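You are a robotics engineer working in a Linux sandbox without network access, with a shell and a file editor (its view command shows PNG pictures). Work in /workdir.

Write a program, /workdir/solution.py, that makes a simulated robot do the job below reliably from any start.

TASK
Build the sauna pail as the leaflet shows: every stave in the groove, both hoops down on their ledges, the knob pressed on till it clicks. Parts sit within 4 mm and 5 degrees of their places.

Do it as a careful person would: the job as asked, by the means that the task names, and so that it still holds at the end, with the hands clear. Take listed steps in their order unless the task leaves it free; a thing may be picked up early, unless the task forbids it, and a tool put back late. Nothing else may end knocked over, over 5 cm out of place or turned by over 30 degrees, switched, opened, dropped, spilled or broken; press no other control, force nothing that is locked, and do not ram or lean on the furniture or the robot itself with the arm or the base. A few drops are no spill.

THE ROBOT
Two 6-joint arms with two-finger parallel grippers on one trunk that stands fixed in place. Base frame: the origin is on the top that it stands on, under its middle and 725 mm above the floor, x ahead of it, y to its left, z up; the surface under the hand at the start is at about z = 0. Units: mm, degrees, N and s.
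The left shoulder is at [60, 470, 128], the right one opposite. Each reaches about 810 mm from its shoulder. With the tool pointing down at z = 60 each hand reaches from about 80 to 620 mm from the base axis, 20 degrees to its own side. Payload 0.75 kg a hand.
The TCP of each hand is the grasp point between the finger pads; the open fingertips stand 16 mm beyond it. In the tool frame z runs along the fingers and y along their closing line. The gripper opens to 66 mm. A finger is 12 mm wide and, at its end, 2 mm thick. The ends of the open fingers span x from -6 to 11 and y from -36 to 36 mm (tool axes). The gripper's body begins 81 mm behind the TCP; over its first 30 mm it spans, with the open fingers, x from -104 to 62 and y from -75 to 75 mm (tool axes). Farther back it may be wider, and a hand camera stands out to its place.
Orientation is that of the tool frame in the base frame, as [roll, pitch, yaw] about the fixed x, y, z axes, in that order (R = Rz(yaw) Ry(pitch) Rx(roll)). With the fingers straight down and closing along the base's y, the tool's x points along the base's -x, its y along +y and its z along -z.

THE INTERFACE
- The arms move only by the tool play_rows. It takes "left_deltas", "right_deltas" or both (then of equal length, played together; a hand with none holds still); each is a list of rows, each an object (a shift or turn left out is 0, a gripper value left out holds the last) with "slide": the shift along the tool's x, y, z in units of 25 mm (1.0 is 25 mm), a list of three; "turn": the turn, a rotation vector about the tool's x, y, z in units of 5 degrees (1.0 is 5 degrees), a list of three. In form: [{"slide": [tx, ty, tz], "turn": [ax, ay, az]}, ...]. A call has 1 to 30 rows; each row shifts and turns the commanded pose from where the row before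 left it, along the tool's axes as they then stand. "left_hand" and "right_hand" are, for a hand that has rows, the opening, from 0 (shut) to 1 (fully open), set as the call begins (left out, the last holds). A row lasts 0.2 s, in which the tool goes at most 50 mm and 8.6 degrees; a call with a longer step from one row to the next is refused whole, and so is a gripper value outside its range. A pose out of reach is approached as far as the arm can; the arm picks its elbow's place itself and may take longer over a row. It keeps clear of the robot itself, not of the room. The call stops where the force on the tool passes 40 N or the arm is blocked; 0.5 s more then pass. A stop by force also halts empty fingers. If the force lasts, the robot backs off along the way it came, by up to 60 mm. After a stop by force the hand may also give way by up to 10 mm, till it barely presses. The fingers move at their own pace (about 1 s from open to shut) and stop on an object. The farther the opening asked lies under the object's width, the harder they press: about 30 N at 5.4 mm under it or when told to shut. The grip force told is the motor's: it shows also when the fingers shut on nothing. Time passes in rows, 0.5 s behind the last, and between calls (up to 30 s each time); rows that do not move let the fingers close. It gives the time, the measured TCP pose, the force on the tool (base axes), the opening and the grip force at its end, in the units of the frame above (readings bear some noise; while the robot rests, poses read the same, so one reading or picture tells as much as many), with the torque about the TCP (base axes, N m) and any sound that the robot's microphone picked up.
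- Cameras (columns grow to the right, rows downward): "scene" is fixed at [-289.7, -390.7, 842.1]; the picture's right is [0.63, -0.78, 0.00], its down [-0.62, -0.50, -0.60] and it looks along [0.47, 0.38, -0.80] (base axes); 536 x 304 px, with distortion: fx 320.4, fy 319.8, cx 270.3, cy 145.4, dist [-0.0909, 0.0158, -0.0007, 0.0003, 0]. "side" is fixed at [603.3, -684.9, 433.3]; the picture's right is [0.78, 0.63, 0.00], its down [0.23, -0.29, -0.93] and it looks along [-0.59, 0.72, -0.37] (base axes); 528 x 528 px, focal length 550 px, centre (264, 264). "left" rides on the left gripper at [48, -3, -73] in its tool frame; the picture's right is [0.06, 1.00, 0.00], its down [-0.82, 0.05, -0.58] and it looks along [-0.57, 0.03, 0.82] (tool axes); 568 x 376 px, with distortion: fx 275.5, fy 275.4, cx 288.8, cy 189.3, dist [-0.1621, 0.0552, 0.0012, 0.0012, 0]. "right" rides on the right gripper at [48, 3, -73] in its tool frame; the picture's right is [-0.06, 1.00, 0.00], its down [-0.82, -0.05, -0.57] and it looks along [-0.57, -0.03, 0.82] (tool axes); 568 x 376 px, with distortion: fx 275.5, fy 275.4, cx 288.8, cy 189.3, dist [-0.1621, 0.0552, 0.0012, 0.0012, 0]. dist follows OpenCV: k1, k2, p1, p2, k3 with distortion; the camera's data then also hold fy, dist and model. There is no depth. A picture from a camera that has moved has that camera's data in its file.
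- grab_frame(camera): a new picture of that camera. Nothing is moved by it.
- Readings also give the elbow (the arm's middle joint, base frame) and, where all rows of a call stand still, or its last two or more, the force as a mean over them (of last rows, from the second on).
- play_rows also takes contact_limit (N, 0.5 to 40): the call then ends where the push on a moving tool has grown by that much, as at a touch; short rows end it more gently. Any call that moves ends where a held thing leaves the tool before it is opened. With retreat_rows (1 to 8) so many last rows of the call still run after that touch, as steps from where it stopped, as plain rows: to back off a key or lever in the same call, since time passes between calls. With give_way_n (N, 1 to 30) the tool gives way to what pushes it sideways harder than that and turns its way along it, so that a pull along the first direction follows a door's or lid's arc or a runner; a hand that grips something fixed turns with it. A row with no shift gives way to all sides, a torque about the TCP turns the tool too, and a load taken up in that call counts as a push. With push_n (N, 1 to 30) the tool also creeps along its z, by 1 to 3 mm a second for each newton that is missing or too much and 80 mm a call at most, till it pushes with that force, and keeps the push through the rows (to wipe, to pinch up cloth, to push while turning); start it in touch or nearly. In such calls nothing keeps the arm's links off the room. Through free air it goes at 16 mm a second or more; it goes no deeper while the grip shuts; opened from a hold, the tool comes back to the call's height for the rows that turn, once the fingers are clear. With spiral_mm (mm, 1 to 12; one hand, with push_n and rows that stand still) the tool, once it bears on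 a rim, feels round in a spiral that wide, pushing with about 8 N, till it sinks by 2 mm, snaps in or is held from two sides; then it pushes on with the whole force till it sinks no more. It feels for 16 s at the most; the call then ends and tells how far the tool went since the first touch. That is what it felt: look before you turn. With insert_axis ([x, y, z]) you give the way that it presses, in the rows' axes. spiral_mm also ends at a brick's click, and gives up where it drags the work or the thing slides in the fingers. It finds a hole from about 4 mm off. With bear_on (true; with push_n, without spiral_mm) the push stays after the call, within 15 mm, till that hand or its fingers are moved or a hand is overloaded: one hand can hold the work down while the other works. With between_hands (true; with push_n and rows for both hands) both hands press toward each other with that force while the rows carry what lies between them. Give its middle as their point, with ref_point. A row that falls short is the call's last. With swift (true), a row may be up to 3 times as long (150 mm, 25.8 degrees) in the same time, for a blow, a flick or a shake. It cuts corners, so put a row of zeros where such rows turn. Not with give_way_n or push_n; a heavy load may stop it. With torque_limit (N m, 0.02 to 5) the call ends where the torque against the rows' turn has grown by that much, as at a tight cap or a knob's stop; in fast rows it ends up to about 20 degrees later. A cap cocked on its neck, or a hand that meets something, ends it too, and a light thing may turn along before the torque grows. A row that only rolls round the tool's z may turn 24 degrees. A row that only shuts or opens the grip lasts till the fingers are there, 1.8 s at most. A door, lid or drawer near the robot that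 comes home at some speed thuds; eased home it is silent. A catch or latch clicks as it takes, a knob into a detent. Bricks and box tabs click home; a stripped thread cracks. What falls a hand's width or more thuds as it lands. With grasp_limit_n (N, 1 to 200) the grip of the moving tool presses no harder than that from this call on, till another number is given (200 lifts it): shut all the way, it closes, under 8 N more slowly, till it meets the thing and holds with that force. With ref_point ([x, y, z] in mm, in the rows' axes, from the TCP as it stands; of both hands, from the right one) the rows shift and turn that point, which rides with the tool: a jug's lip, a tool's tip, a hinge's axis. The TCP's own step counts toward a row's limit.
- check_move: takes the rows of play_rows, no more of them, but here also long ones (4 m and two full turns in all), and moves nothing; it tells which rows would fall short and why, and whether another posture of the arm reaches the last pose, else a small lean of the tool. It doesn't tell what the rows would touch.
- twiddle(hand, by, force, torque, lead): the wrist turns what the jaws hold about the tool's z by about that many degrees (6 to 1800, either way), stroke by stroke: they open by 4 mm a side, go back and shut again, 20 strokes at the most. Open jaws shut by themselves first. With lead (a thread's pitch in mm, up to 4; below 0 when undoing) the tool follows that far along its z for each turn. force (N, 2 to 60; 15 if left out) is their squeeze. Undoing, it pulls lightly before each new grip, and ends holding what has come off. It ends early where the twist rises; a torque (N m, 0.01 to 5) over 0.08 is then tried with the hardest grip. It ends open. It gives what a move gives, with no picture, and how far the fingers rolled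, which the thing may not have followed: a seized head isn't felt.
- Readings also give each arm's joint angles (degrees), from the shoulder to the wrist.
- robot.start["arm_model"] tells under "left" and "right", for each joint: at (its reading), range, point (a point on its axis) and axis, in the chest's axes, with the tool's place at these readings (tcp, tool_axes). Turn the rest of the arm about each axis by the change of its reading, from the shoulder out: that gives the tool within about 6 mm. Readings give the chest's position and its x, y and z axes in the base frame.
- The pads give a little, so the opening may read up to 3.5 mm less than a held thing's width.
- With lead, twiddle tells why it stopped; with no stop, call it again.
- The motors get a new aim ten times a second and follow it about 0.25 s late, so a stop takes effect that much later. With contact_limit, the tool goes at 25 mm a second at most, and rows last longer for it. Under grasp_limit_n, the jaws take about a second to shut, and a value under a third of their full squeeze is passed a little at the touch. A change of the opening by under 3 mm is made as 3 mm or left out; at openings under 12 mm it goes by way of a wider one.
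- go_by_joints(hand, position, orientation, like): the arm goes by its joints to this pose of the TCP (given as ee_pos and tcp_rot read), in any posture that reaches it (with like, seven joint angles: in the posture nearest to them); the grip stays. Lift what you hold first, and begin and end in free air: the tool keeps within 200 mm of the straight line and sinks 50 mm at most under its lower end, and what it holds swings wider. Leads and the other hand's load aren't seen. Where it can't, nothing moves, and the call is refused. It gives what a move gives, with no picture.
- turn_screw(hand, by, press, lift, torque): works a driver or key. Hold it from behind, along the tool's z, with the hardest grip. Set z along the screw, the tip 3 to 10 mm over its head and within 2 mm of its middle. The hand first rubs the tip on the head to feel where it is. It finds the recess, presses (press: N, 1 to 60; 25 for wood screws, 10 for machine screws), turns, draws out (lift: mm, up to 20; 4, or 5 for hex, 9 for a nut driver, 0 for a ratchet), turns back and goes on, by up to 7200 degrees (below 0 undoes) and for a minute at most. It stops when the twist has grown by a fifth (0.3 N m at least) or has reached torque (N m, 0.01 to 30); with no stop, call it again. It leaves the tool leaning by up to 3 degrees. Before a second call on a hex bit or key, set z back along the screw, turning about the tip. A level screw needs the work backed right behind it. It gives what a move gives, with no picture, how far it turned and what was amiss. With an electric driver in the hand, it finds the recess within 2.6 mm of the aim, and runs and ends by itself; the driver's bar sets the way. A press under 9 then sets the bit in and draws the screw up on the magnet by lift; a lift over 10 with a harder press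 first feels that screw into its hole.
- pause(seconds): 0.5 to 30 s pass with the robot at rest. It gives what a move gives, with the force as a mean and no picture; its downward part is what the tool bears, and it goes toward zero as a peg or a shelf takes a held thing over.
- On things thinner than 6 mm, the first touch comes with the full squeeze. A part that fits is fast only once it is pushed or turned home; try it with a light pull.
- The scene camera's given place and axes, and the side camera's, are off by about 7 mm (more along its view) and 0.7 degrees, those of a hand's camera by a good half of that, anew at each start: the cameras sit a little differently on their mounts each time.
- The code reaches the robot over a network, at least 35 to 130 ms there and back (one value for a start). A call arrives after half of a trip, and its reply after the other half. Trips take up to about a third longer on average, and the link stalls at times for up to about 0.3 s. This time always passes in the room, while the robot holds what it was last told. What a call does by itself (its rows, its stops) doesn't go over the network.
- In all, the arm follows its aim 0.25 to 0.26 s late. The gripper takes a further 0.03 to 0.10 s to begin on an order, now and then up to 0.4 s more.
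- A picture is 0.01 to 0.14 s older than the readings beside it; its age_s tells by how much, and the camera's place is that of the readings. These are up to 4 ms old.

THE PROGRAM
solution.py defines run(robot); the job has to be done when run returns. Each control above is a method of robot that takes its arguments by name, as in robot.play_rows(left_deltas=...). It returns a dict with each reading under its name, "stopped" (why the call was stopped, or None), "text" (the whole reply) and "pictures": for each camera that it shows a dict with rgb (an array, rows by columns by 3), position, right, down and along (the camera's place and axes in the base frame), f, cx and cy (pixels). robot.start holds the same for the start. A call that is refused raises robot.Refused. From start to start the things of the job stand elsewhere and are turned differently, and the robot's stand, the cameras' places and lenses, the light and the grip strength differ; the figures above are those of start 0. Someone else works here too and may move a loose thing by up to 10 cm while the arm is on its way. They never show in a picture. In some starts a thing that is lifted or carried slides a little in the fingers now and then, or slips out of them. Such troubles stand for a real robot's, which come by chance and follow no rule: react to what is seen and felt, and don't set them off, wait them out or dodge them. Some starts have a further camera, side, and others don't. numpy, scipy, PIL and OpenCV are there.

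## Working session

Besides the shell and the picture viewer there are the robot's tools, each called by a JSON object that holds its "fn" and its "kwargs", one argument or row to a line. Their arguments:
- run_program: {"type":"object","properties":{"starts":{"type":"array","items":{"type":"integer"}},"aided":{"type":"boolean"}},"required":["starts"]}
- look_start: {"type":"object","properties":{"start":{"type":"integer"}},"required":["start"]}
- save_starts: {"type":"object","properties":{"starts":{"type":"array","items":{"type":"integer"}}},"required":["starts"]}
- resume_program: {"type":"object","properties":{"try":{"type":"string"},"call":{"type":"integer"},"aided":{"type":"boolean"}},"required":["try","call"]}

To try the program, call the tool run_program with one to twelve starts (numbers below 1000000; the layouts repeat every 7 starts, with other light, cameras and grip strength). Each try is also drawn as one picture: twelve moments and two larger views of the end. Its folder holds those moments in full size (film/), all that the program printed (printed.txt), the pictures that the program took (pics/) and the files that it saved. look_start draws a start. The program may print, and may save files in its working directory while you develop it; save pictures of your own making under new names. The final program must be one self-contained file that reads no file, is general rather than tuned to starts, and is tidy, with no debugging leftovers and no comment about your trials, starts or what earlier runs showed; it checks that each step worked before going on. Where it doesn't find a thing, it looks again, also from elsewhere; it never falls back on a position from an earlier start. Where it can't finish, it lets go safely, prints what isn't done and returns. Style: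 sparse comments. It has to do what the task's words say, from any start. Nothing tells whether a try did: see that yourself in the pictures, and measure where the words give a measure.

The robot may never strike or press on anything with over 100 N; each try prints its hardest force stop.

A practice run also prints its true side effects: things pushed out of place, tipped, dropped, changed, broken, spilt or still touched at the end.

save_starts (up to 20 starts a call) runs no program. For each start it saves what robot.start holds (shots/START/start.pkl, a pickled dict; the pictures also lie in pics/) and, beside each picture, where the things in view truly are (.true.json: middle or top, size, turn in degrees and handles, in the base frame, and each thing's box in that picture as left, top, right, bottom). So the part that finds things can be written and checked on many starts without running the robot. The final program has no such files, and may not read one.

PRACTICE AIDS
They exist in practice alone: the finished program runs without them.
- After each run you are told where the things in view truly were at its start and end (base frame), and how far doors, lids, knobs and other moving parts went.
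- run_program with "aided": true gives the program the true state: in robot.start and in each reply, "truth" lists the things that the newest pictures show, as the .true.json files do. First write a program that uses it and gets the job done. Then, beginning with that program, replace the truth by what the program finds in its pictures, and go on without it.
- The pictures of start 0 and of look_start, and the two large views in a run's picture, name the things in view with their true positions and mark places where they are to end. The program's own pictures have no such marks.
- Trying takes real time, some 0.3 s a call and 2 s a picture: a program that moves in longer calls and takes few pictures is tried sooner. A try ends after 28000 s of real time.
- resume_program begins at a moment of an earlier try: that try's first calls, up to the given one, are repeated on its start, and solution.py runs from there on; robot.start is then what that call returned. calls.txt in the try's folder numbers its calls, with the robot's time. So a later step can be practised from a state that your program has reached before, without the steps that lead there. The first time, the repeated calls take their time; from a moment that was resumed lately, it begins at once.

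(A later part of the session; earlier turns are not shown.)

View /workdir/pics/m.png

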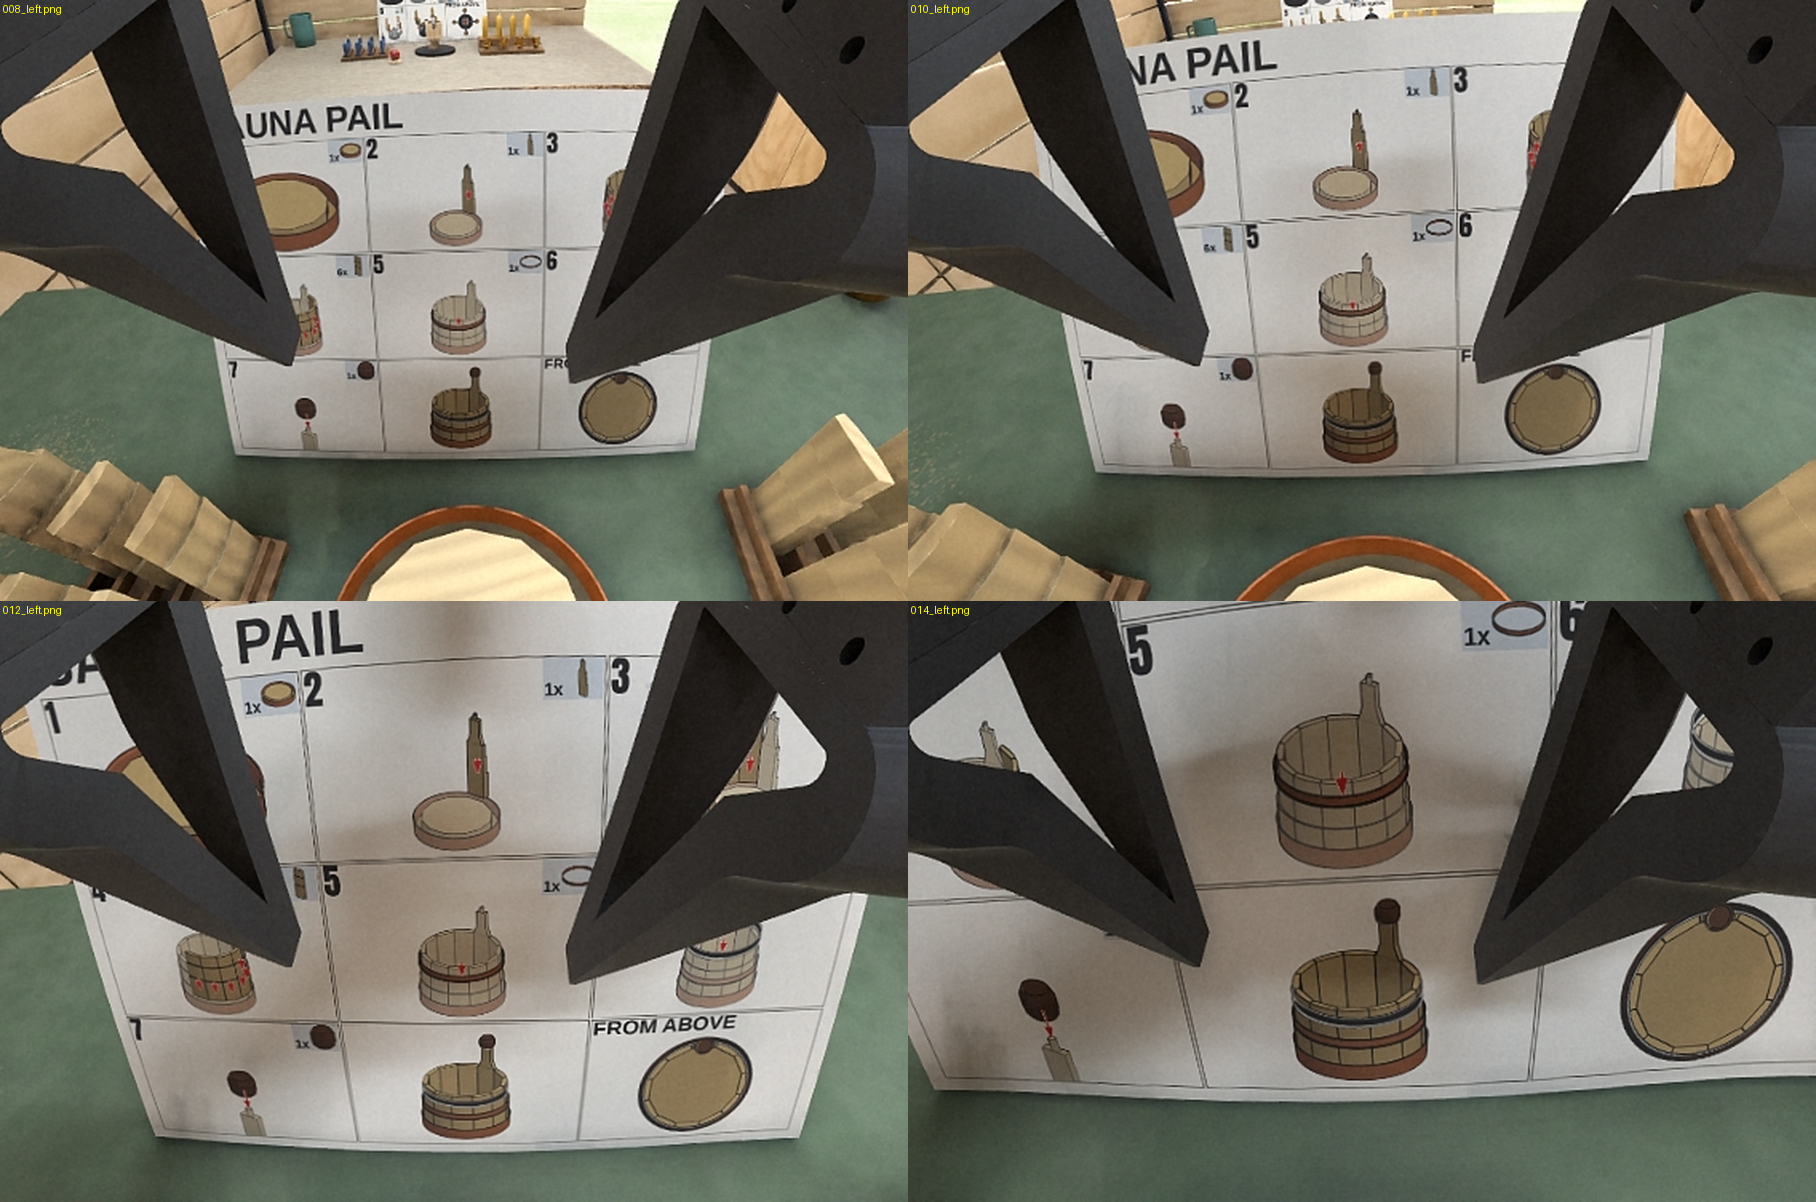

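View /workdir/pics/m2.png

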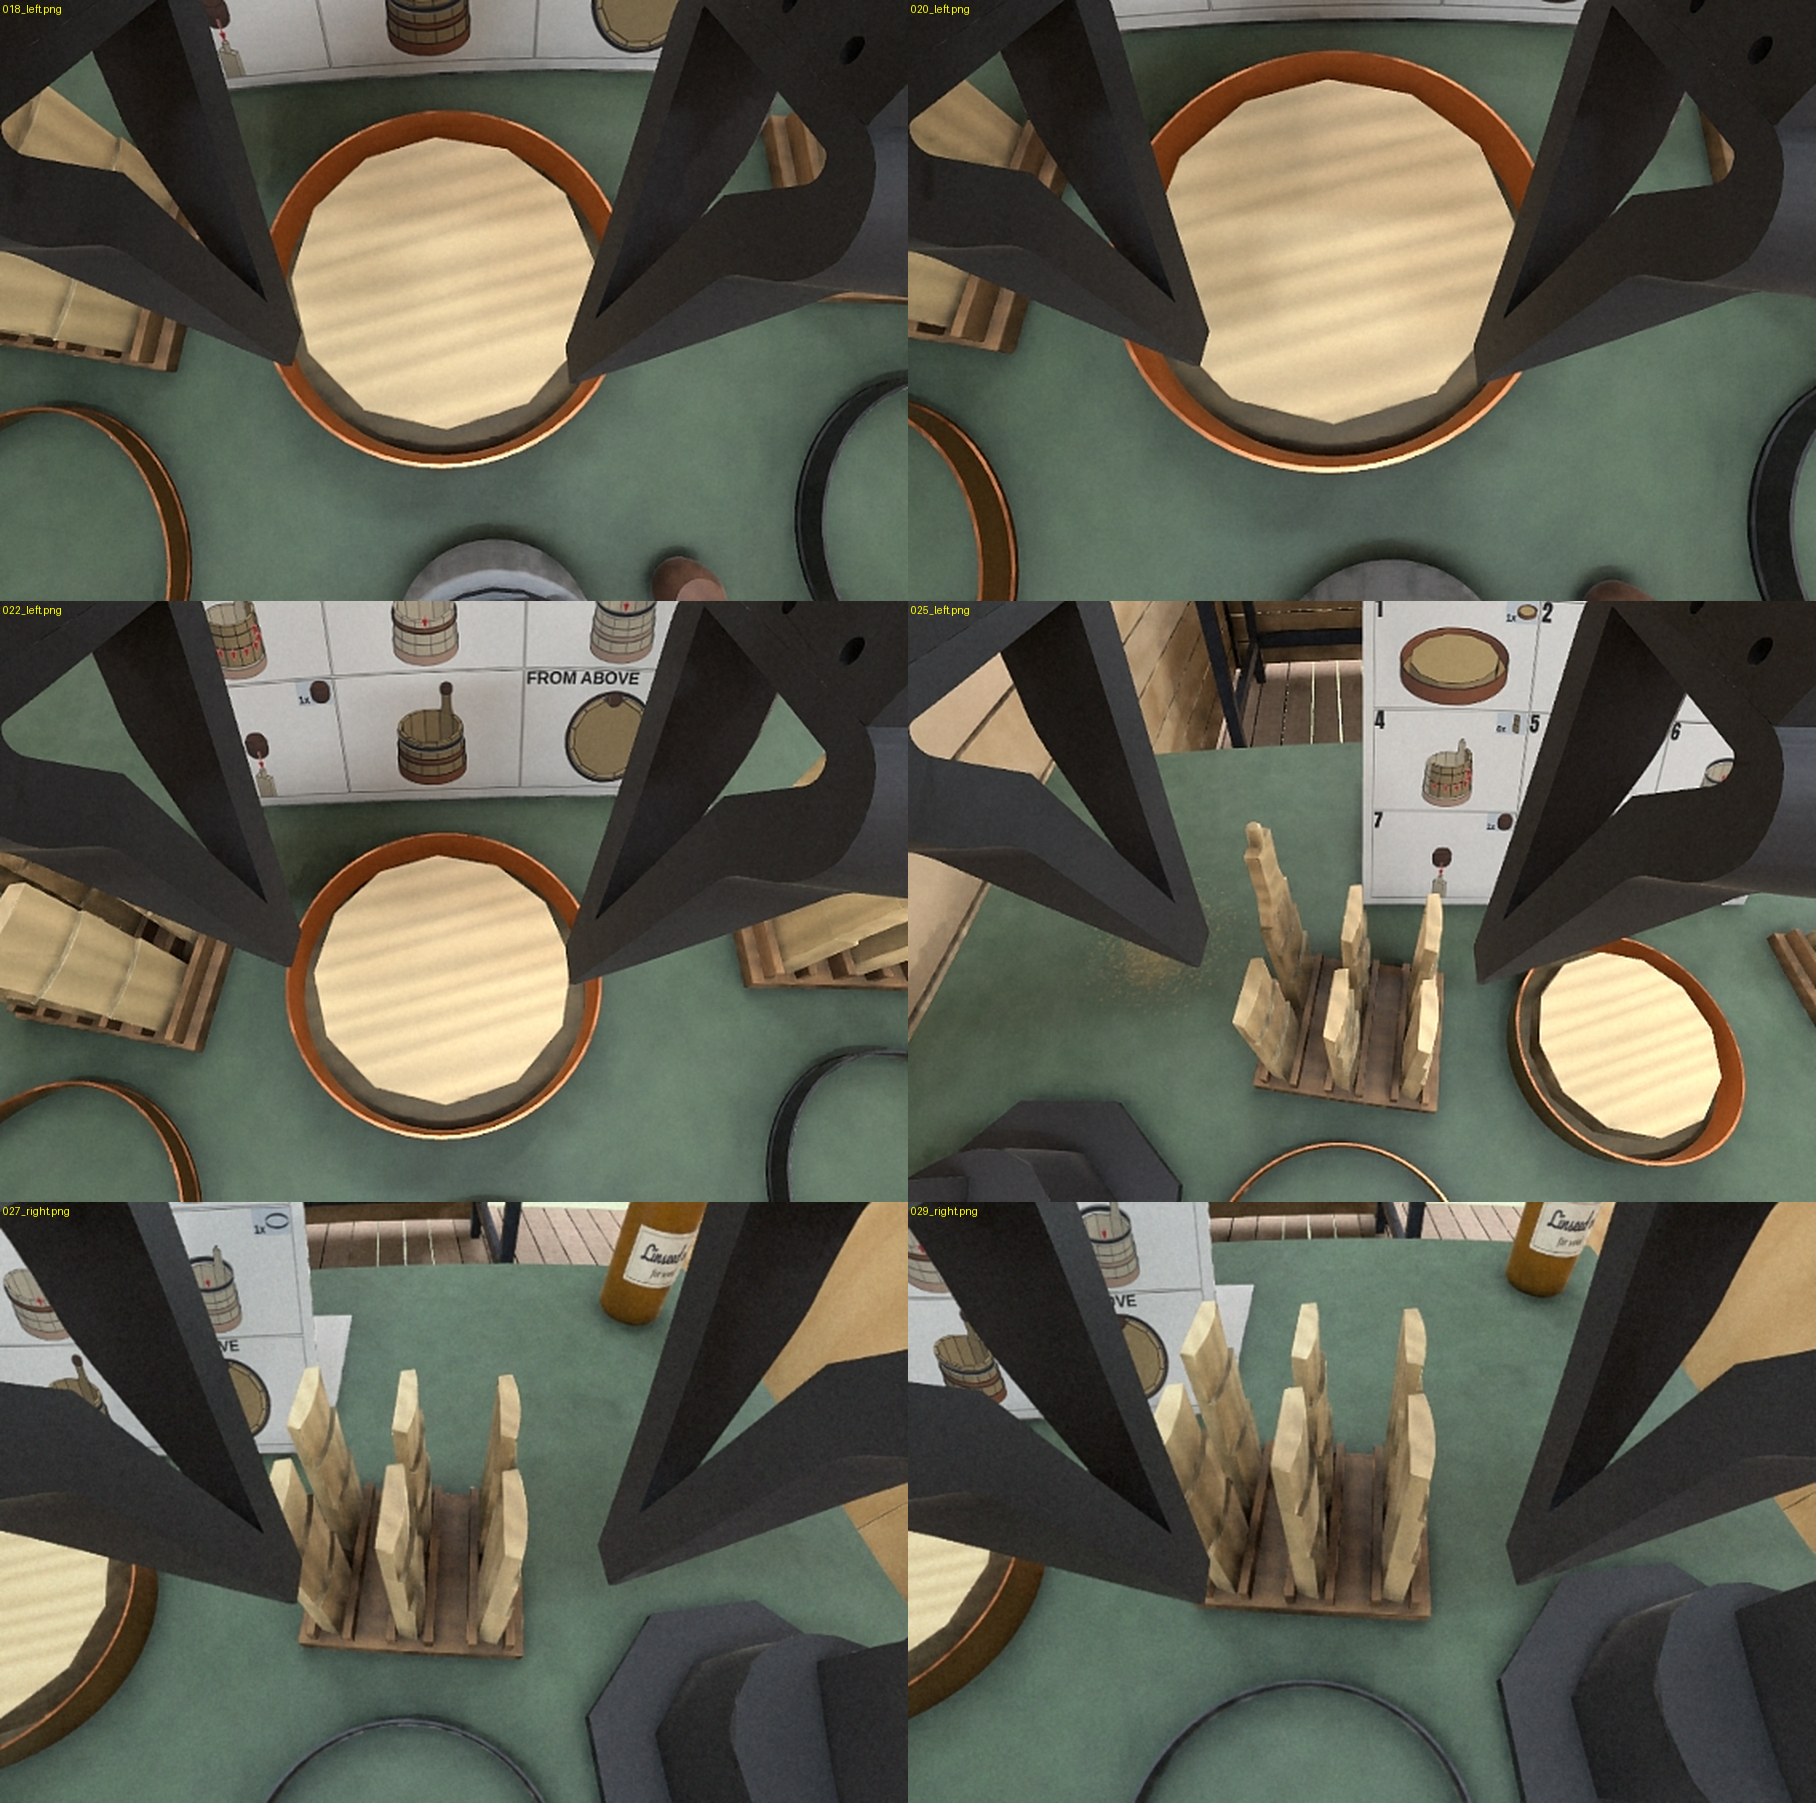

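```bash
cd /workdir; cat > dev/kin.py <<'EOF'
import numpy as np
from scipy.spatial.transform import Rotation as Rot
def rv(v): return Rot.from_rotvec(v).as_matrix()
class Chain:
    def __init__(s, model, chest):
        k=[0,1,3,4,5,6]
        s.at=np.array(model['at'])[k]; s.pt=np.array(model['point'],float)[k]+chest
        ax=np.array(model['axis'],float)[k]; s.ax=ax/np.linalg.norm(ax,axis=1)[:,None]
        s.rng=np.array(model['range'])[k]
        s.p=np.array(model['tcp'],float)+chest; s.R=Rot.from_matrix(np.array(model['tool_axes']).T).as_matrix()
    def fk(s,q,full=False):
        R=np.eye(3);t=np.zeros(3);P=[];A=[]
        for i in range(6):
            P.append(R@s.pt[i]+t);A.append(R@s.ax[i])
            Q=rv(s.ax[i]*np.radians(q[i]-s.at[i]))
            t=t+R@(s.pt[i]-Q@s.pt[i]);R=R@Q
        if full: return R@s.p+t,R@s.R,np.array(P),np.array(A)
        return R@s.p+t,R@s.R
EOF
python3 - <<'EOF'
import pickle,numpy as np,sys
sys.path.insert(0,'/workdir/dev')
from kin import *
np.set_printoptions(precision=3,suppress=True)
for s in [0,1,3]:
  d=pickle.load(open(f'/workdir/shots/{s}/start.pkl','rb'))
  for h in ['left','right']:
    c=Chain(d['arm_model'][h],np.array([0,0,128.]))
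    p,R,P,A=c.fk(np.zeros(6),True)
    print(s,h,p,R.ravel());print(P.ravel());print(A.ravel())
EOF
```

```text
0 left [119.354 469.992 927.771] [ 1.     0.001 -0.001 -0.001  1.    -0.     0.001  0.     1.   ]
[ 60.    470.     80.     60.    470.    128.    119.583 470.014 428.02
 119.543 470.047 627.982 119.468 470.02  727.957 119.422 470.019 832.765]
[ 0.  0. -1. -0.  1.  0. -0.  1. -0.  0.  0. -1. -0.  1.  0.  0.  0. -1.]
0 right [ 119.384 -470.021  927.777] [ 1.    -0.001 -0.001  0.001  1.     0.     0.001 -0.     1.   ]
[  60.    -470.      80.      60.    -470.     128.     119.521 -470.036
  428.024  119.536 -469.974  628.068  119.49  -469.981  728.065  119.446
 -469.973  832.772]
[ 0.  0.  1.  0.  1.  0.  0.  1.  0. -0. -0.  1.  0.  1. -0. -0.  0.  1.]
1 left [119.554 469.945 927.738] [ 1.     0.001 -0.001 -0.001  1.    -0.     0.001  0.     1.   ]
[ 60.    470.     80.     60.    470.    128.    119.552 470.001 427.984
 119.51  469.984 628.092 119.546 469.921 728.018 119.553 469.994 832.729]
[ 0.  0. -1. -0.  1.  0. -0.  1.  0. -0.  0. -1.  0.  1.  0. -0.  0. -1.]
1 right [ 119.577 -469.973  927.698] [ 1.    -0.001 -0.001  0.001  1.     0.     0.001 -0.     1.   ]
[  60.    -470.      80.      60.    -470.     128.     119.565 -470.02
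  428.018  119.608 -470.031  628.057  119.607 -469.986  727.993  119.616
 -470.031  832.696]
[ 0.  0.  1. -0.  1.  0. -0.  1. -0.  0. -0.  1.  0.  1. -0.  0.  0.  1.]
3 left [119.393 470.037 927.754] [ 1.     0.001 -0.001 -0.001  1.    -0.     0.001  0.     1.   ]
[ 60.    470.     80.     60.    470.    128.    119.537 469.965 427.996
 119.503 469.986 627.994 119.493 469.997 728.042 119.486 469.971 832.849]
[ 0.  0. -1. -0.  1.  0. -0.  1. -0. -0. -0. -1. -0.  1.  0.  0.  0. -1.]
3 right [ 119.438 -470.021  927.677] [ 1.    -0.001 -0.001  0.001  1.    -0.     0.001  0.     1.   ]
[  60.    -470.      80.      60.    -470.     128.     119.592 -470.001
  428.075  119.576 -470.024  628.01   119.617 -470.035  727.97   119.57
 -469.955  832.674]
[ 0.  0.  1.  0.  1.  0.  0.  1. -0. -0. -0.  1. -0.  1. -0. -0.  0.  1.]
```

```bash
cd /workdir; cat > dev/base1.py <<'EOF'
import numpy as np, pickle, time
from scipy.spatial.transform import Rotation as Rot
np.set_printoptions(precision=2,suppress=True,linewidth=200)
def rpy(r): return Rot.from_euler('xyz', r, degrees=True).as_matrix()
def pose(rep, h): return np.array(rep[h+'_ee_pos'], float), rpy(rep[h+'_tcp_rot'])
def joints(rep,h): return np.array(rep[h+'_joint angles'],float)[[0,1,3,4,5,6]]
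def Rz(a): c,s=np.cos(np.radians(a)),np.sin(np.radians(a)); return np.array([[c,-s,0],[s,c,0],[0,0,1.]])
def Ry(a): c,s=np.cos(np.radians(a)),np.sin(np.radians(a)); return np.array([[c,0,s],[0,1.,0],[-s,0,c]])
def Rx(a): c,s=np.cos(np.radians(a)),np.sin(np.radians(a)); return np.array([[1.,0,0],[0,c,-s],[0,s,c]])
def rvec(R): return np.degrees(Rot.from_matrix(R).as_rotvec())
def rmat(v): return Rot.from_rotvec(np.radians(v)).as_matrix()
DOWN = np.diag([-1., 1., -1.])
SIDE={'left':1,'right':-1}
UP=np.array([59.55,0,300.]); FORE=300.; TOOL=199.8
LIM=np.array([[-175,175],[-104,70],[2,178],[-175,175],[-105,126],[-175,175.]])
def fk(h,q,full=False):
    s=-SIDE[h]; sh=np.array([60,470.*SIDE[h],128])
    R1=Rz(s*q[0]);R2=R1@Ry(q[1]);el=sh+R2@UP;R3=R2@Ry(q[2]);wr=el+R3[:,2]*FORE
    R4=R3@Rz(s*q[3]);R5=R4@Ry(q[4]);R6=R5@Rz(s*q[5]);p=wr+R6[:,2]*TOOL
    if full: return p,R6,np.array([sh,sh,el,wr,wr,wr]),np.array([s*R1[:,2],R2[:,1],R3[:,1],s*R4[:,2],R5[:,1],s*R6[:,2]])
    return p,R6
def ik(h,p,R):
    s=-SIDE[h]; w=p-R[:,2]*TOOL-np.array([60,470.*SIDE[h],128])
    a1=np.degrees(np.arctan2(w[1],w[0])); r=np.hypot(w[0],w[1]); d=np.hypot(r,w[2]); L=np.linalg.norm(UP); off=np.degrees(np.arctan2(UP[0],UP[2]))
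    c=(d*d-L*L-FORE*FORE)/(2*L*FORE)
    if abs(c)>1: return None
    e=np.arccos(c); q2=np.degrees(np.arctan2(r,w[2])-np.arctan2(FORE*np.sin(e),L+FORE*np.cos(e)))-off; q3=np.degrees(e)+off
    M=(Rz(a1)@Ry(q2+q3)).T@R
    q5=np.degrees(np.arccos(np.clip(M[2,2],-1,1))); a4=np.degrees(np.arctan2(M[1,2],M[0,2])); a6=np.degrees(np.arctan2(M[2,1],-M[2,0]))
    return np.array([s*a1,q2,q3,s*a4,q5,s*a6])
def ok(q,m=3): return q is not None and np.all(q>LIM[:,0]+m) and np.all(q<LIM[:,1]-m) and q[2]>25
def rows_of(poses):
    return [{'slide':(Ra.T@(pb-pa)/25).tolist(),'turn':(rvec(Ra.T@Rb)/5).tolist()} for (pa,Ra),(pb,Rb) in zip(poses[:-1],poses[1:])]
LOG=[]
class Bot:
    def __init__(s,robot):
        s.r=robot; s.rep=robot.start; s.cmd={h:pose(s.rep,h) for h in SIDE}
    def log(s,kind,**kw):
        LOG.append(dict(kind=kind,rep={k:v for k,v in s.rep.items() if k not in('pictures','truth')},cmd=dict(s.cmd),**kw))
    def abs(s,h,p,R):
        q=ik(h,np.array(p,float),R)
        s.rep=s.r.go_by_joints(hand=h,position=list(map(float,p)),orientation=Rot.from_matrix(R).as_euler('xyz',degrees=True).tolist(),like=np.insert(q,2,0).tolist())
        s.cmd[h]=(np.array(p,float),R); s.log('abs',h=h)
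    def play(s,h,poses,**kw):
        rows=rows_of([s.cmd[h]]+poses)
        for i in range(0,len(rows),30):
            s.rep=s.r.play_rows(**{h+'_deltas':rows[i:i+30]},**kw)
        s.cmd[h]=poses[-1]; s.log('rows',h=h,n=len(rows))
    def jmove(s,h,p,R,step=35,turn=7,hold=1,**kw):
        p=np.array(p,float); q0=ik(h,*s.cmd[h]); q1=ik(h,p,R)
        for n in range(1,200):
            P=[fk(h,q0+(q1-q0)*i/n) for i in range(n+1)]
            if all(np.linalg.norm(b[0]-a[0])<step and np.linalg.norm(rvec(a[1].T@b[1]))<turn for a,b in zip(P[:-1],P[1:])): break
        s.play(h,P[1:]+[P[-1]]*hold,**kw)
    def line(s,h,p,R=None,step=20,turn=6,hold=1,**kw):
        p=np.array(p,float); p0,R0=s.cmd[h]; R=R0 if R is None else R; v=rvec(R0.T@R)
        n=max(1,int(np.ceil(np.linalg.norm(p-p0)/step)),int(np.ceil(np.linalg.norm(v)/turn)))
        P=[(p0+(p-p0)*i/n,R0@rmat(v*i/n)) for i in range(1,n+1)]
        s.play(h,P+[P[-1]]*hold,**kw)
    def pic(s,c,tag=None):
        r=s.r.grab_frame(camera=c); s.log('pic',h=c,pic=r['pictures'][c],truth=r.get('truth'),tag=tag); return r
    def show(s,h,t=''):
        p,R=pose(s.rep,h);pc,Rc=s.cmd[h];qc=ik(h,pc,Rc)
        print(t,h,'t',s.rep['clock'],'dp',p-pc,'dR',rvec(R@Rc.T),'dq',joints(s.rep,h)-qc,'F',s.rep[h+'_force'],s.rep['stopped'] or '')
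def thing(rep,name): return [t for t in (rep['truth']['things'] if isinstance(rep['truth'],dict) else rep['truth']) if t['name']==name]
EOF
cat dev/base1.py > solution.py; cat >> solution.py <<'EOF'

def run(robot):
    b=Bot(robot)
    print(str(robot.start['truth'])[:300])
    c=np.array(thing(robot.start,'pail bottom')[0]['centre'])
    rng=np.random.default_rng(1)
    try:
      for h in ['left','right']:
        o='right' if h=='left' else 'left'
        b.abs(o,[330,400*SIDE[o],300],DOWN); b.show(o,'abs')
        b.abs(h,[220,150*SIDE[h],260],DOWN); b.show(h,'abs')
        b.line(h,[c[0],c[1]+30*SIDE[h],200]); b.show(h)
        k=0
        for yaw in list(np.linspace(0,-200,9))+list(np.linspace(-190,100,14))+list(np.linspace(90,0,5)):
            for tries in range(200):
                R=Rz(yaw*SIDE[h]*-1)@Ry(rng.uniform(-8,18))@Rx(rng.uniform(-12,12))@DOWN
                cam=np.array([48,0,-73.]); al=R@np.array([-.57,0,.82])+R[:,0]*rng.uniform(0.1,.35)
                z=rng.uniform(175,235)
                cz=z+(R@cam)[2]
                p=np.array([c[0],c[1],30])-al*(30-cz)/al[2]-R@cam
                if ok(ik(h,p,R),6) and 110<p[0]<310: break
            else: print('skip',yaw); continue
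            b.jmove(h,p,R); b.show(h,'v%d'%yaw); b.pic(h,'cal')
        b.jmove(h,[c[0],c[1]+60*SIDE[h],200],DOWN); b.show(h)
        for d in [(0,0,-1)]*6+[(0,0,1)]*8+[(1,0,0)]*6+[(-1,0,0)]*8+[(0,1,0)]*6+[(0,-1,0)]*8:
            b.line(h,b.cmd[h][0]+np.array(d)*2,hold=0); b.show(h,str(d))
        b.line(h,[220,150*SIDE[h],260])
    finally:
        pickle.dump(LOG, open('log.pkl','wb'))
EOF
```

```text
(no output)
```

{"fn": "run_program", "kwargs": {
  "starts": [0,2],
  "aided": true
}}

```text
start 0: the program ran to its end; ended at 214 s after 210 calls; force stops 0; side effects: none; picture: runs/004_start0/film.png
truly, at the start (base frame, mm): pail bottom middle [186.0, 13.0, 16.0], turned -77.0 degrees; handle stave middle [258.0, 278.0, 111.0], turned -101.0 degrees; stave middle [249.0, 229.0, 76.0], turned -101.0 degrees; stave middle [239.0, 180.0, 76.0], turned -101.0 degrees; stave middle [199.0, 289.0, 76.0], turned -101.0 degrees; stave middle [190.0, 240.0, 76.0], turned -101.0 degrees; stave middle [180.0, 191.0, 76.0], turned -101.0 degrees; stave middle [247.0, -223.0, 76.0], turned -97.0 degrees; stave middle [241.0, -272.0, 76.0], turned -97.0 degrees; stave middle [235.0, -322.0, 76.0], turned -97.0 degrees; stave middle [188.0, -215.0, 76.0], turned -97.0 degrees; stave middle [182.0, -265.0, 76.0], turned -97.0 degrees; stave middle [175.0, -314.0, 76.0], turned -97.0 degrees; copper hoop middle [38.0, 254.0, 9.0], turned -89.0 degrees; black hoop middle [23.0, -251.0, 9.0], turned -84.0 degrees; grip knob middle [18.0, -95.0, 14.0], turned -94.0 degrees
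truly, at the end (base frame, mm): pail bottom middle [186.0, 13.0, 16.0], turned -77.0 degrees; handle stave middle [258.0, 278.0, 111.0], turned -101.0 degrees; stave middle [249.0, 229.0, 76.0], turned -101.0 degrees; stave middle [239.0, 180.0, 76.0], turned -101.0 degrees; stave middle [199.0, 289.0, 76.0], turned -101.0 degrees; stave middle [190.0, 240.0, 76.0], turned -101.0 degrees; stave middle [180.0, 191.0, 76.0], turned -101.0 degrees; stave middle [247.0, -223.0, 76.0], turned -97.0 degrees; stave middle [241.0, -272.0, 76.0], turned -97.0 degrees; stave middle [235.0, -322.0, 76.0], turned -97.0 degrees; stave middle [188.0, -215.0, 76.0], turned -97.0 degrees; stave middle [182.0, -265.0, 76.0], turned -97.0 degrees; stave middle [175.0, -314.0, 76.0], turned -97.0 degrees; copper hoop middle [38.0, 254.0, 9.0], turned -89.0 degrees; black hoop middle [23.0, -251.0, 9.0], turned -84.0 degrees; grip knob middle [18.0, -95.0, 14.0], turned -94.0 degrees
right t 198.1 dp [ 62.1 -29.5 -24.6] dR [1.7  1.3  0.18] dq [ -9.82  -1.46   6.95   1.9   -6.29 -10.22] F [8.0, 14.3, 5.2] 
(-1, 0, 0) right t 198.9 dp [ 61.6 -29.5 -26.8] dR [1.4  1.4  0.28] dq [ -9.76  -1.33   7.07   1.9   -6.44 -10.26] F [9.2, 15.9, 5.5] 
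(-1, 0, 0) right t 199.7 dp [ 61.7 -28.5 -26.9] dR [1.4  1.4  0.28] dq [ -9.71  -1.21   6.99   1.9   -6.38 -10.21] F [8.6, 16.0, 4.9] 
(-1, 0, 0) right t 200.4 dp [ 61.8 -28.7 -28.5] dR [1.3  1.5  0.28] dq [ -9.76  -1.09   7.11   1.9   -6.52 -10.26] F [9.2, 16.5, 5.0] 
(-1, 0, 0) right t 201.2 dp [ 62.2 -28.6 -29.7] dR [1.1  1.5  0.29] dq [ -9.81  -0.97   7.14   1.9   -6.47 -10.31] F [9.5, 17.9, 5.5] 
(0, 1, 0) right t 202.0 dp [ 61.5 -30.6 -30.4] dR [1.1  1.6  0.18] dq [ -9.78  -1.48   7.94   1.9   -6.76 -10.28] F [2.7, 2.9, -4.1] 
(0, 1, 0) right t 202.8 dp [ 59.8 -31.8 -30.1] dR [1.1  1.6  0.18] dq [ -9.65  -1.89   8.55   1.9   -6.95 -10.05] F [-1.3, -4.2, -7.8] 
(0, 1, 0) right t 203.5 dp [ 60.2 -32.6 -27.5] dR [1.4  1.4  0.18] dq [ -9.73  -2.31   8.76   1.9   -7.06 -10.13] F [-2.2, -7.5, -8.2] 
(0, 1, 0) right t 204.3 dp [ 59.9 -32.2 -23.5] dR [1.8  1.2  0.18] dq [ -9.6   -2.72   8.58   1.9   -6.96 -10.  ] F [-4.1, -10.6, -9.3] 
(0, 1, 0) right t 205.1 dp [ 60.1 -33.2 -21.4] dR [2.1  1.1  0.18] dq [-9.56 -3.14  8.81  1.9  -6.97 -9.96] F [-5.4, -12.4, -7.9] 
(0, 1, 0) right t 205.9 dp [ 59.5 -32.7 -17.6] dR [2.5  0.9  0.18] dq [-9.53 -3.56  8.65  1.9  -6.98 -9.93] F [-7.2, -16.8, -6.9] 
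(0, -1, 0) right t 206.6 dp [ 59.5 -30.5 -17.4] dR [2.5  0.9  0.18] dq [-9.46 -3.14  8.01  1.9  -6.77 -9.86] F [0.4, -0.8, 1.0] 
(0, -1, 0) right t 207.4 dp [ 59.4 -28.9 -18.3] dR [2.4  1.   0.18] dq [-9.3  -2.72  7.58  1.9  -6.56 -9.7 ] F [3.8, 8.8, 5.2] 
(0, -1, 0) right t 208.2 dp [ 58.8 -28.3 -21. ] dR [2.1  1.1  0.18] dq [-9.33 -2.31  7.36  1.9  -6.46 -9.63] F [5.1, 11.2, 5.4] 
(0, -1, 0) right t 208.9 dp [ 59.  -28.5 -24.9] dR [1.7  1.3  0.18] dq [-9.35 -1.89  7.55  1.9  -6.65 -9.75] F [6.2, 14.0, 4.8] 
(0, -1, 0) right t 209.7 dp [ 58.6 -27.9 -26.7] dR [1.4  1.4  0.18] dq [-9.28 -1.48  7.34  1.9  -6.46 -9.68] F [7.8, 16.5, 5.1] 
(0, -1, 0) right t 210.5 dp [ 59.1 -27.5 -28.7] dR [1.2  1.5  0.18] dq [-9.41 -1.17  7.14  1.9  -6.37 -9.81] F [9.1, 20.6, 5.1] 
(0, -1, 0) right t 211.3 dp [ 60.1 -27.  -29. ] dR [1.1  1.6  0.18] dq [-9.54 -0.76  6.74  1.9  -6.28 -9.94] F [7.2, 19.0, 4.3] 
(0, -1, 0) right t 212.1 dp [ 59.5 -27.4 -29.5] dR [1.1  1.6  0.18] dq [-9.47 -0.96  6.95  1.9  -6.39 -9.97] F [7.7, 19.2, 3.7]

start 2: the program ran to its end; ended at 206 s after 210 calls; force stops 0; side effects: none; picture: runs/004_start2/film.png
truly, at the start (base frame, mm): pail bottom middle [218.0, -51.0, 16.0], turned -94.0 degrees; handle stave middle [312.0, 208.0, 111.0], turned -97.0 degrees; stave middle [306.0, 159.0, 76.0], turned -97.0 degrees; stave middle [300.0, 109.0, 76.0], turned -97.0 degrees; stave middle [253.0, 216.0, 76.0], turned -97.0 degrees; stave middle [247.0, 166.0, 76.0], turned -97.0 degrees; stave middle [241.0, 116.0, 76.0], turned -97.0 degrees; stave middle [310.0, -255.0, 76.0], turned -99.0 degrees; stave middle [302.0, -304.0, 76.0], turned -99.0 degrees; stave middle [295.0, -354.0, 76.0], turned -99.0 degrees; stave middle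 [250.0, -246.0, 76.0], turned -99.0 degrees; stave middle [243.0, -295.0, 76.0], turned -99.0 degrees; stave middle [235.0, -344.0, 76.0], turned -99.0 degrees; copper hoop middle [81.0, 200.0, 9.0], turned -100.0 degrees; black hoop middle [78.0, -279.0, 9.0], turned -80.0 degrees; grip knob middle [32.0, -126.0, 14.0], turned -89.0 degrees
truly, at the end (base frame, mm): pail bottom middle [218.0, -51.0, 16.0], turned -94.0 degrees; handle stave middle [312.0, 208.0, 111.0], turned -97.0 degrees; stave middle [306.0, 159.0, 76.0], turned -97.0 degrees; stave middle [300.0, 109.0, 76.0], turned -97.0 degrees; stave middle [253.0, 216.0, 76.0], turned -97.0 degrees; stave middle [247.0, 166.0, 76.0], turned -97.0 degrees; stave middle [241.0, 116.0, 76.0], turned -97.0 degrees; stave middle [310.0, -255.0, 76.0], turned -99.0 degrees; stave middle [302.0, -304.0, 76.0], turned -99.0 degrees; stave middle [295.0, -354.0, 76.0], turned -99.0 degrees; stave middle [250.0, -246.0, 76.0], turned -99.0 degrees; stave middle [243.0, -295.0, 76.0], turned -99.0 degrees; stave middle [235.0, -344.0, 76.0], turned -99.0 degrees; copper hoop middle [81.0, 200.0, 9.0], turned -100.0 degrees; black hoop middle [78.0, -279.0, 9.0], turned -80.0 degrees; grip knob middle [32.0, -126.0, 14.0], turned -89.0 degrees
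[  8.77   8.95 -24.42] dq [ -2.68   5.54   1.41  11.3  -12.95  19.22] F [2.7, 3.6, -3.6] 
(-1, 0, 0) right t 192.1 dp [  3.6  50.2 -41.9] dR [  8.8    9.04 -24.42] dq [ -2.65   5.7    1.21  11.3  -12.9   19.25] F [3.1, 5.0, -3.1] 
(-1, 0, 0) right t 192.9 dp [  4.3  50.5 -41.3] dR [  8.8    9.04 -24.42] dq [ -2.71   5.85   1.    11.3  -12.86  19.19] F [1.8, 2.8, -3.8] 
(-1, 0, 0) right t 193.6 dp [  3.7  51.9 -41.3] dR [  8.69   9.07 -24.32] dq [ -2.58   6.     0.7   11.2  -12.81  19.32] F [0.4, -1.1, -5.7] 
(0, 1, 0) right t 194.4 dp [  4.   50.9 -38.5] dR [  8.96   8.91 -24.34] dq [ -2.7    5.55   0.77  11.2  -12.72  19.3 ] F [-2.5, -6.7, -7.5] 
(0, 1, 0) right t 195.2 dp [  4.4  50.4 -35. ] dR [  9.35   8.83 -24.27] dq [ -2.81   5.19   0.64  11.2  -12.53  19.19] F [-4.0, -9.3, -7.9] 
(0, 1, 0) right t 195.9 dp [  5.   49.8 -32.9] dR [  9.63   8.78 -24.2 ] dq [ -2.92   4.83   0.71  11.2  -12.54  19.08] F [-5.1, -11.1, -6.7] 
(0, 1, 0) right t 196.7 dp [  5.8  49.1 -29.9] dR [  9.92   8.72 -24.12] dq [ -3.04   4.48   0.58  11.1  -12.46  18.96] F [-5.9, -13.1, -6.5] 
(0, 1, 0) right t 197.4 dp [  6.3  48.4 -27.2] dR [ 10.22   8.66 -24.15] dq [ -3.15   4.12   0.56  11.1  -12.38  18.95] F [-7.1, -15.3, -6.5] 
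(0, 1, 0) right t 198.2 dp [  7.3  48.5 -27.6] dR [ 10.31   8.64 -24.15] dq [ -3.26   4.16   0.55  11.1  -12.5   18.84] F [-6.3, -15.8, -6.4] 
(0, -1, 0) right t 199.0 dp [  7.3  50.5 -27.4] dR [ 10.31   8.64 -24.15] dq [ -3.15   4.62   0.06  11.1  -12.28  18.95] F [-5.8, -11.3, -4.5] 
(0, -1, 0) right t 199.8 dp [  7.3  52.6 -27.4] dR [ 10.31   8.64 -24.15] dq [ -3.04   4.98  -0.42  11.1  -12.16  19.06] F [4.0, 6.3, 5.5] 
(0, -1, 0) right t 200.5 dp [  6.3  52.4 -31.1] dR [  9.73   8.76 -24.2 ] dq [ -2.92   5.33  -0.29  11.1  -12.24  19.18] F [4.8, 10.5, 5.5] 
(0, -1, 0) right t 201.3 dp [  5.7  53.2 -34.1] dR [  9.45   8.81 -24.28] dq [ -2.81   5.69  -0.16  11.1  -12.33  19.29] F [6.1, 12.5, 6.1] 
(0, -1, 0) right t 202.1 dp [  4.8  53.9 -36. ] dR [  9.16   8.87 -24.35] dq [ -2.7    5.95  -0.33  11.1  -12.32  19.4 ] F [6.6, 14.9, 4.1] 
(0, -1, 0) right t 202.8 dp [  4.3  53.9 -38.9] dR [  8.77   8.95 -24.42] dq [ -2.58   6.2   -0.1   11.1  -12.41  19.52] F [8.6, 17.4, 4.0] 
(0, -1, 0) right t 203.6 dp [  3.5  54.5 -38.7] dR [  8.77   8.95 -24.42] dq [ -2.47   6.36  -0.16  11.1  -12.3   19.63] F [8.9, 17.6, 4.6] 
(0, -1, 0) right t 204.4 dp [  2.4  54.2 -39.2] dR [  8.78   8.94 -24.52] dq [ -2.35   6.21   0.09  11.1  -12.5   19.75] F [8.1, 16.5, 3.3]
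```

```bash
cd /workdir; sed -n 2,48p runs/004_start0/printed.txt | cut -c1-170; python3 - <<'EOF'
import pickle
L=pickle.load(open('/workdir/runs/004_start0/log.pkl','rb'))
import collections
c=collections.Counter()
for e in L:
    for l in e['rep']['text'].split('\n'):
        if not l.startswith(('left_','right_','chest','clock')): c[l[:200]]+=1
for k,v in c.items():
    if 'allow a turn' not in k: print(v,k)
print(L[5]['rep'].keys())
EOF
```

```text
abs right t 1.2 dp [ 6.3  2.2 -7.5] dR [-0.4  1.  -0.2] dq [ 0.27  1.69 -0.13 -0.1  -0.36  0.37] F [12.9, 4.0, 6.6] 
abs left t 2.8 dp [  2.7  -2.8 -11.5] dR [2.   0.9  0.08] dq [-0.13  2.02 -0.24  0.    0.42 -0.13] F [7.3, -13.7, 5.9] 
 left t 5.0 dp [ 0.2  4.4 -6. ] dR [1.1 0.2 0.1] dq [-0.16 -0.02  1.22  0.    0.   -0.16] F [-3.3, 14.6, -3.9] 
v0 left t 6.0 dp [ 8.21  8.15 -5.65] dR [ 1.64 -0.01 -0.1 ] dq [-1.12 -0.17  1.29 -0.3   0.45 -1.23] F [-3.0, 15.0, -4.9] 
v-25 left t 7.9 dp [  7.07   3.38 -17.19] dR [ 2.89  0.24 -0.68] dq [-0.97  1.76  0.53 -0.14  0.63 -1.56] F [4.4, -15.5, 4.0] 
v-50 left t 8.9 dp [33.8  70.95 12.56] dR [ -9.87   3.67 -19.94] dq [ -8.08 -25.58  39.49   7.3  -23.89 -26.79] F [-2.7, 15.9, -6.0] 
v-75 left t 10.8 dp [49.56 56.25 -7.94] dR [ -8.02   4.67 -20.2 ] dq [-14.53 -10.04  17.29  15.96  -8.12 -36.66] F [7.7, -14.0, 5.6] 
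v-100 left t 12.4 dp [50.01 37.63  2.49] dR [ -9.87   3.38 -20.43] dq [-14.65  -2.06   5.13  17.88   1.34 -39.6 ] F [-0.2, -0.1, 5.7] 
v-125 left t 22.9 dp [34.41 24.28  5.05] dR [-4.2   6.36  4.63] dq [-7.53 -3.61  6.69  7.53 -3.09 -2.77] F [-12.1, 17.8, -6.3] 
v-150 left t 24.7 dp [ 40.69  25.33 -10.24] dR [-4.    6.55 -0.15] dq [-9.55 -2.32  5.87  9.33 -3.81 -9.68] F [9.8, -15.7, 5.6] 
v-175 left t 26.6 dp [31.89 22.22  0.36] dR [-5.41  5.58 -0.21] dq [-7.28 -3.    5.8   7.08 -3.61 -7.8 ] F [-11.4, 16.9, -6.7] 
v-200 left t 28.4 dp [35.84 23.36 -6.91] dR [-3.94  6.3   0.06] dq [-9.08 -3.31  5.64  8.61 -5.09 -9.57] F [6.5, -14.6, 3.3] 
v-190 left t 29.7 dp [37.69 28.81  5.82] dR [-5.5   6.03  0.31] dq [-8.67 -6.79  8.61  7.7  -6.71 -6.57] F [-4.1, 16.9, -7.5] 
v-167 left t 31.5 dp [36.51 27.32  0.47] dR [-5.4   5.57 -0.08] dq [-8.71 -2.62  5.26  8.02 -2.54 -8.58] F [-9.3, 11.7, -6.3] 
v-145 left t 33.2 dp [34.59 24.35  3.01] dR [-5.62  5.81  0.34] dq [-7.64 -3.47  6.6   7.96 -3.73 -7.42] F [-10.5, 19.3, -7.7] 
v-123 left t 35.0 dp [39.22 24.48 -5.06] dR [-3.52  6.47  0.48] dq [-8.41 -4.46  7.7   8.73 -5.72 -7.06] F [7.8, -18.8, 5.9] 
v-100 left t 46.4 dp [34.65 26.77  6.07] dR [-5.47  5.57 -0.63] dq [-8.26 -3.29  5.86  9.07 -1.96 -9.7 ] F [-8.3, 10.9, -4.9] 
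v-78 left t 48.0 dp [35.99 22.35 -5.47] dR [-3.88  6.68  0.16] dq [ -9.25  -1.71   4.67  10.68  -1.97 -11.71] F [8.4, -15.2, 3.0] 
v-56 left t 50.1 dp [37.11 27.94  5.97] dR [-5.17  5.58  0.22] dq [-7.89 -5.76 10.3   6.7  -4.66 -7.71] F [-12.1, 18.6, -8.9] 
v-33 left t 51.7 dp [36.55 21.92 -4.9 ] dR [-4.05  6.72  0.16] dq [ -9.24  -2.03   4.96   9.35  -2.19 -10.76] F [9.3, -15.5, 3.1] 
v-11 left t 53.3 dp [34.68 20.76 -5.87] dR [-4.28  6.38  0.08] dq [ -8.99  -0.43   3.5    8.98  -0.13 -10.92] F [7.4, -13.6, 0.5] 
v10 left t 55.0 dp [34.79 24.51  2.99] dR [-4.8   6.25  0.42] dq [-8.91 -4.23  6.2   8.14 -3.33 -9.63] F [-3.8, 8.4, -6.2] 
v33 left t 56.6 dp [36.68 23.02 -5.17] dR [-3.98  6.19  0.02] dq [-10.25  -1.72   4.55   8.35  -0.91 -11.81] F [6.5, -13.6, 3.1] 
v55 left t 58.5 dp [38.96 26.31 -4.92] dR [-3.82  6.2   0.34] dq [-10.56  -4.99   7.08   7.79  -4.76 -10.47] F [1.3, -2.9, -7.5] 
v77 left t 60.3 dp [35.58 28.36  6.87] dR [-5.37  5.62 -0.  ] dq [-7.83 -6.73 10.    6.14 -5.76 -7.36] F [-9.5, 16.7, -8.8] 
v100 left t 62.0 dp [35.63 24.05  8.82] dR [-5.89  5.47  0.34] dq [-7.52 -6.23  8.43  5.82 -5.8  -6.74] F [0.5, 0.2, 4.2] 
v90 left t 63.3 dp [33.44 23.46  4.51] dR [-5.41  5.53 -0.32] dq [-6.92 -6.    9.28  4.93 -5.97 -7.37] F [-9.9, 20.2, -7.4] 
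v67 left t 65.1 dp [36.13 23.41 -2.92] dR [-3.95  6.38 -0.15] dq [-8.81 -4.32  6.55  7.46 -4.9  -9.38] F [7.5, -16.9, 3.4] 
v45 left t 66.8 dp [34.94 26.24  3.64] dR [-4.97  5.63 -0.44] dq [-8.78 -4.75  6.55  7.06 -3.68 -9.74] F [-5.4, 9.5, -6.3] 
v22 left t 68.4 dp [36.63 26.97 12.2 ] dR [-5.57  5.7  -0.26] dq [-7.51 -8.15 11.72  5.86 -6.69 -7.46] F [-6.7, 20.0, -8.6] 
v0 left t 70.1 dp [36.49 24.12  1.91] dR [-3.67  6.16 -0.06] dq [-8.62 -4.36  6.65  7.45 -3.08 -9.67] F [6.1, -17.2, 3.8] 
 left t 71.5 dp [36.  22.5 -8.4] dR [-4.28  6.3   0.04] dq [ -9.49  -2.31   5.12   7.7   -3.72 -10.19] F [5.0, -13.0, 0.1] 
(0, 0, -1) left t 72.3 dp [35.3 24.  -8.1] dR [-3.98  6.5   0.03] dq [ -9.49  -2.42   5.16   7.6   -3.34 -10.19] F [7.9, -15.4, 3.7] 
(0, 0, -1) left t 73.1 dp [35.2 24.  -7.1] dR [-3.99  6.5   0.13] dq [ -9.49  -2.44   5.     7.6   -3.16 -10.19] F [7.1, -14.4, 4.8] 
(0, 0, -1) left t 73.8 dp [35.4 23.9 -6. ] dR [-4.08  6.4   0.03] dq [ -9.49  -2.46   4.85   7.6   -3.09 -10.29] F [6.1, -12.9, 3.8] 
(0, 0, -1) left t 74.6 dp [35.2 24.1 -6.1] dR [-4.09  6.4   0.13] dq [ -9.49  -2.48   5.     7.6   -3.12 -10.29] F [6.5, -11.8, 4.0] 
(0, 0, -1) left t 75.4 dp [35.5 23.7 -4.1] dR [-4.29  6.3   0.14] dq [ -9.49  -2.61   4.65   7.6   -2.94 -10.29] F [6.4, -11.6, 4.3] 
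(0, 0, -1) left t 76.2 dp [35.7 23.5 -3.8] dR [-4.39  6.2   0.14] dq [ -9.49  -2.64   4.71   7.6   -3.07 -10.29] F [6.0, -9.8, 2.9] 
(0, 0, 1) left t 76.9 dp [35.6 23.5 -5.8] dR [-4.39  6.2   0.14] dq [ -9.49  -2.61   5.05   7.6   -3.44 -10.29] F [3.5, -6.5, -0.8] 
(0, 0, 1) left t 77.7 dp [35.2 24.  -7.8] dR [-4.19  6.3   0.13] dq [ -9.49  -2.58   5.4    7.6   -3.62 -10.29] F [1.3, -0.9, -4.8] 
(0, 0, 1) left t 78.5 dp [35.1 24.5 -8.6] dR [-4.09  6.4   0.13] dq [ -9.49  -2.56   5.55   7.6   -3.59 -10.29] F [0.0, 2.0, -6.9] 
(0, 0, 1) left t 79.3 dp [35.2 24.5 -8.5] dR [-4.08  6.4   0.03] dq [ -9.49  -2.54   5.5    7.6   -3.66 -10.29] F [-1.3, 1.6, -7.1] 
(0, 0, 1) left t 80.0 dp [34.8 24.8 -9.9] dR [-3.98  6.4   0.02] dq [ -9.49  -2.52   5.76   7.6   -3.74 -10.29] F [0.2, 0.6, -6.8] 
(0, 0, 1) left t 80.8 dp [35.  24.6 -9.7] dR [-3.98  6.4   0.02] dq [ -9.49  -2.61   5.72   7.6   -3.72 -10.29] F [-1.0, 2.5, -6.6] 
(0, 0, 1) left t 81.6 dp [ 34.9  24.8 -10.2] dR [-3.98  6.51 -0.07] dq [ -9.49  -2.59   5.79   7.6   -3.69 -10.29] F [-1.7, 0.5, -7.7] 
(0, 0, 1) left t 82.3 dp [35.1 24.8 -9.8] dR [-3.98  6.41 -0.08] dq [ -9.49  -2.58   5.75   7.6   -3.67 -10.29] F [-0.4, 0.6, -7.6] 
(1, 0, 0) left t 83.1 dp [35.2 25.  -8.4] dR [-4.18  6.4   0.03] dq [ -9.53  -2.7    5.72   7.6   -3.72 -10.13] F [-1.7, 1.4, -7.6] 
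2 left hand out of reach, approached as far as the arm can: row 2 (row 2: the arm would meet the robot's body; short by 9.0 mm and 0.0 degrees)
2 left hand out of reach, approached as far as the arm can: row 2 (row 2: the arm would meet the robot's body; short by 20.0 mm and 5.0 degrees)
2 left hand out of reach, approached as far as the arm can: row 16 (row 16: joint 6 at its end (1 is at the shoulder); short by 1.0 mm and 7.0 degrees)
2 right hand out of reach, approached as far as the arm can: row 1 (row 1: the arm would meet the robot's body; short by 9.0 mm and 0.0 degrees)
dict_keys(['stopped', 'text', 'clock', 'left_ee_pos', 'left_tcp_rot', 'left_force', 'left_ft_torque', 'left_width', 'left_finger_force', 'left_joint angles', 'left_elbow', 'right_ee_pos', 'right_tcp_rot', 'right_force', 'right_ft_torque', 'right_width', 'right_finger_force', 'right_joint angles', 'right_elbow', "left joints allow a turn about the tool's z of", 'chest position', 'chest axes'])
```

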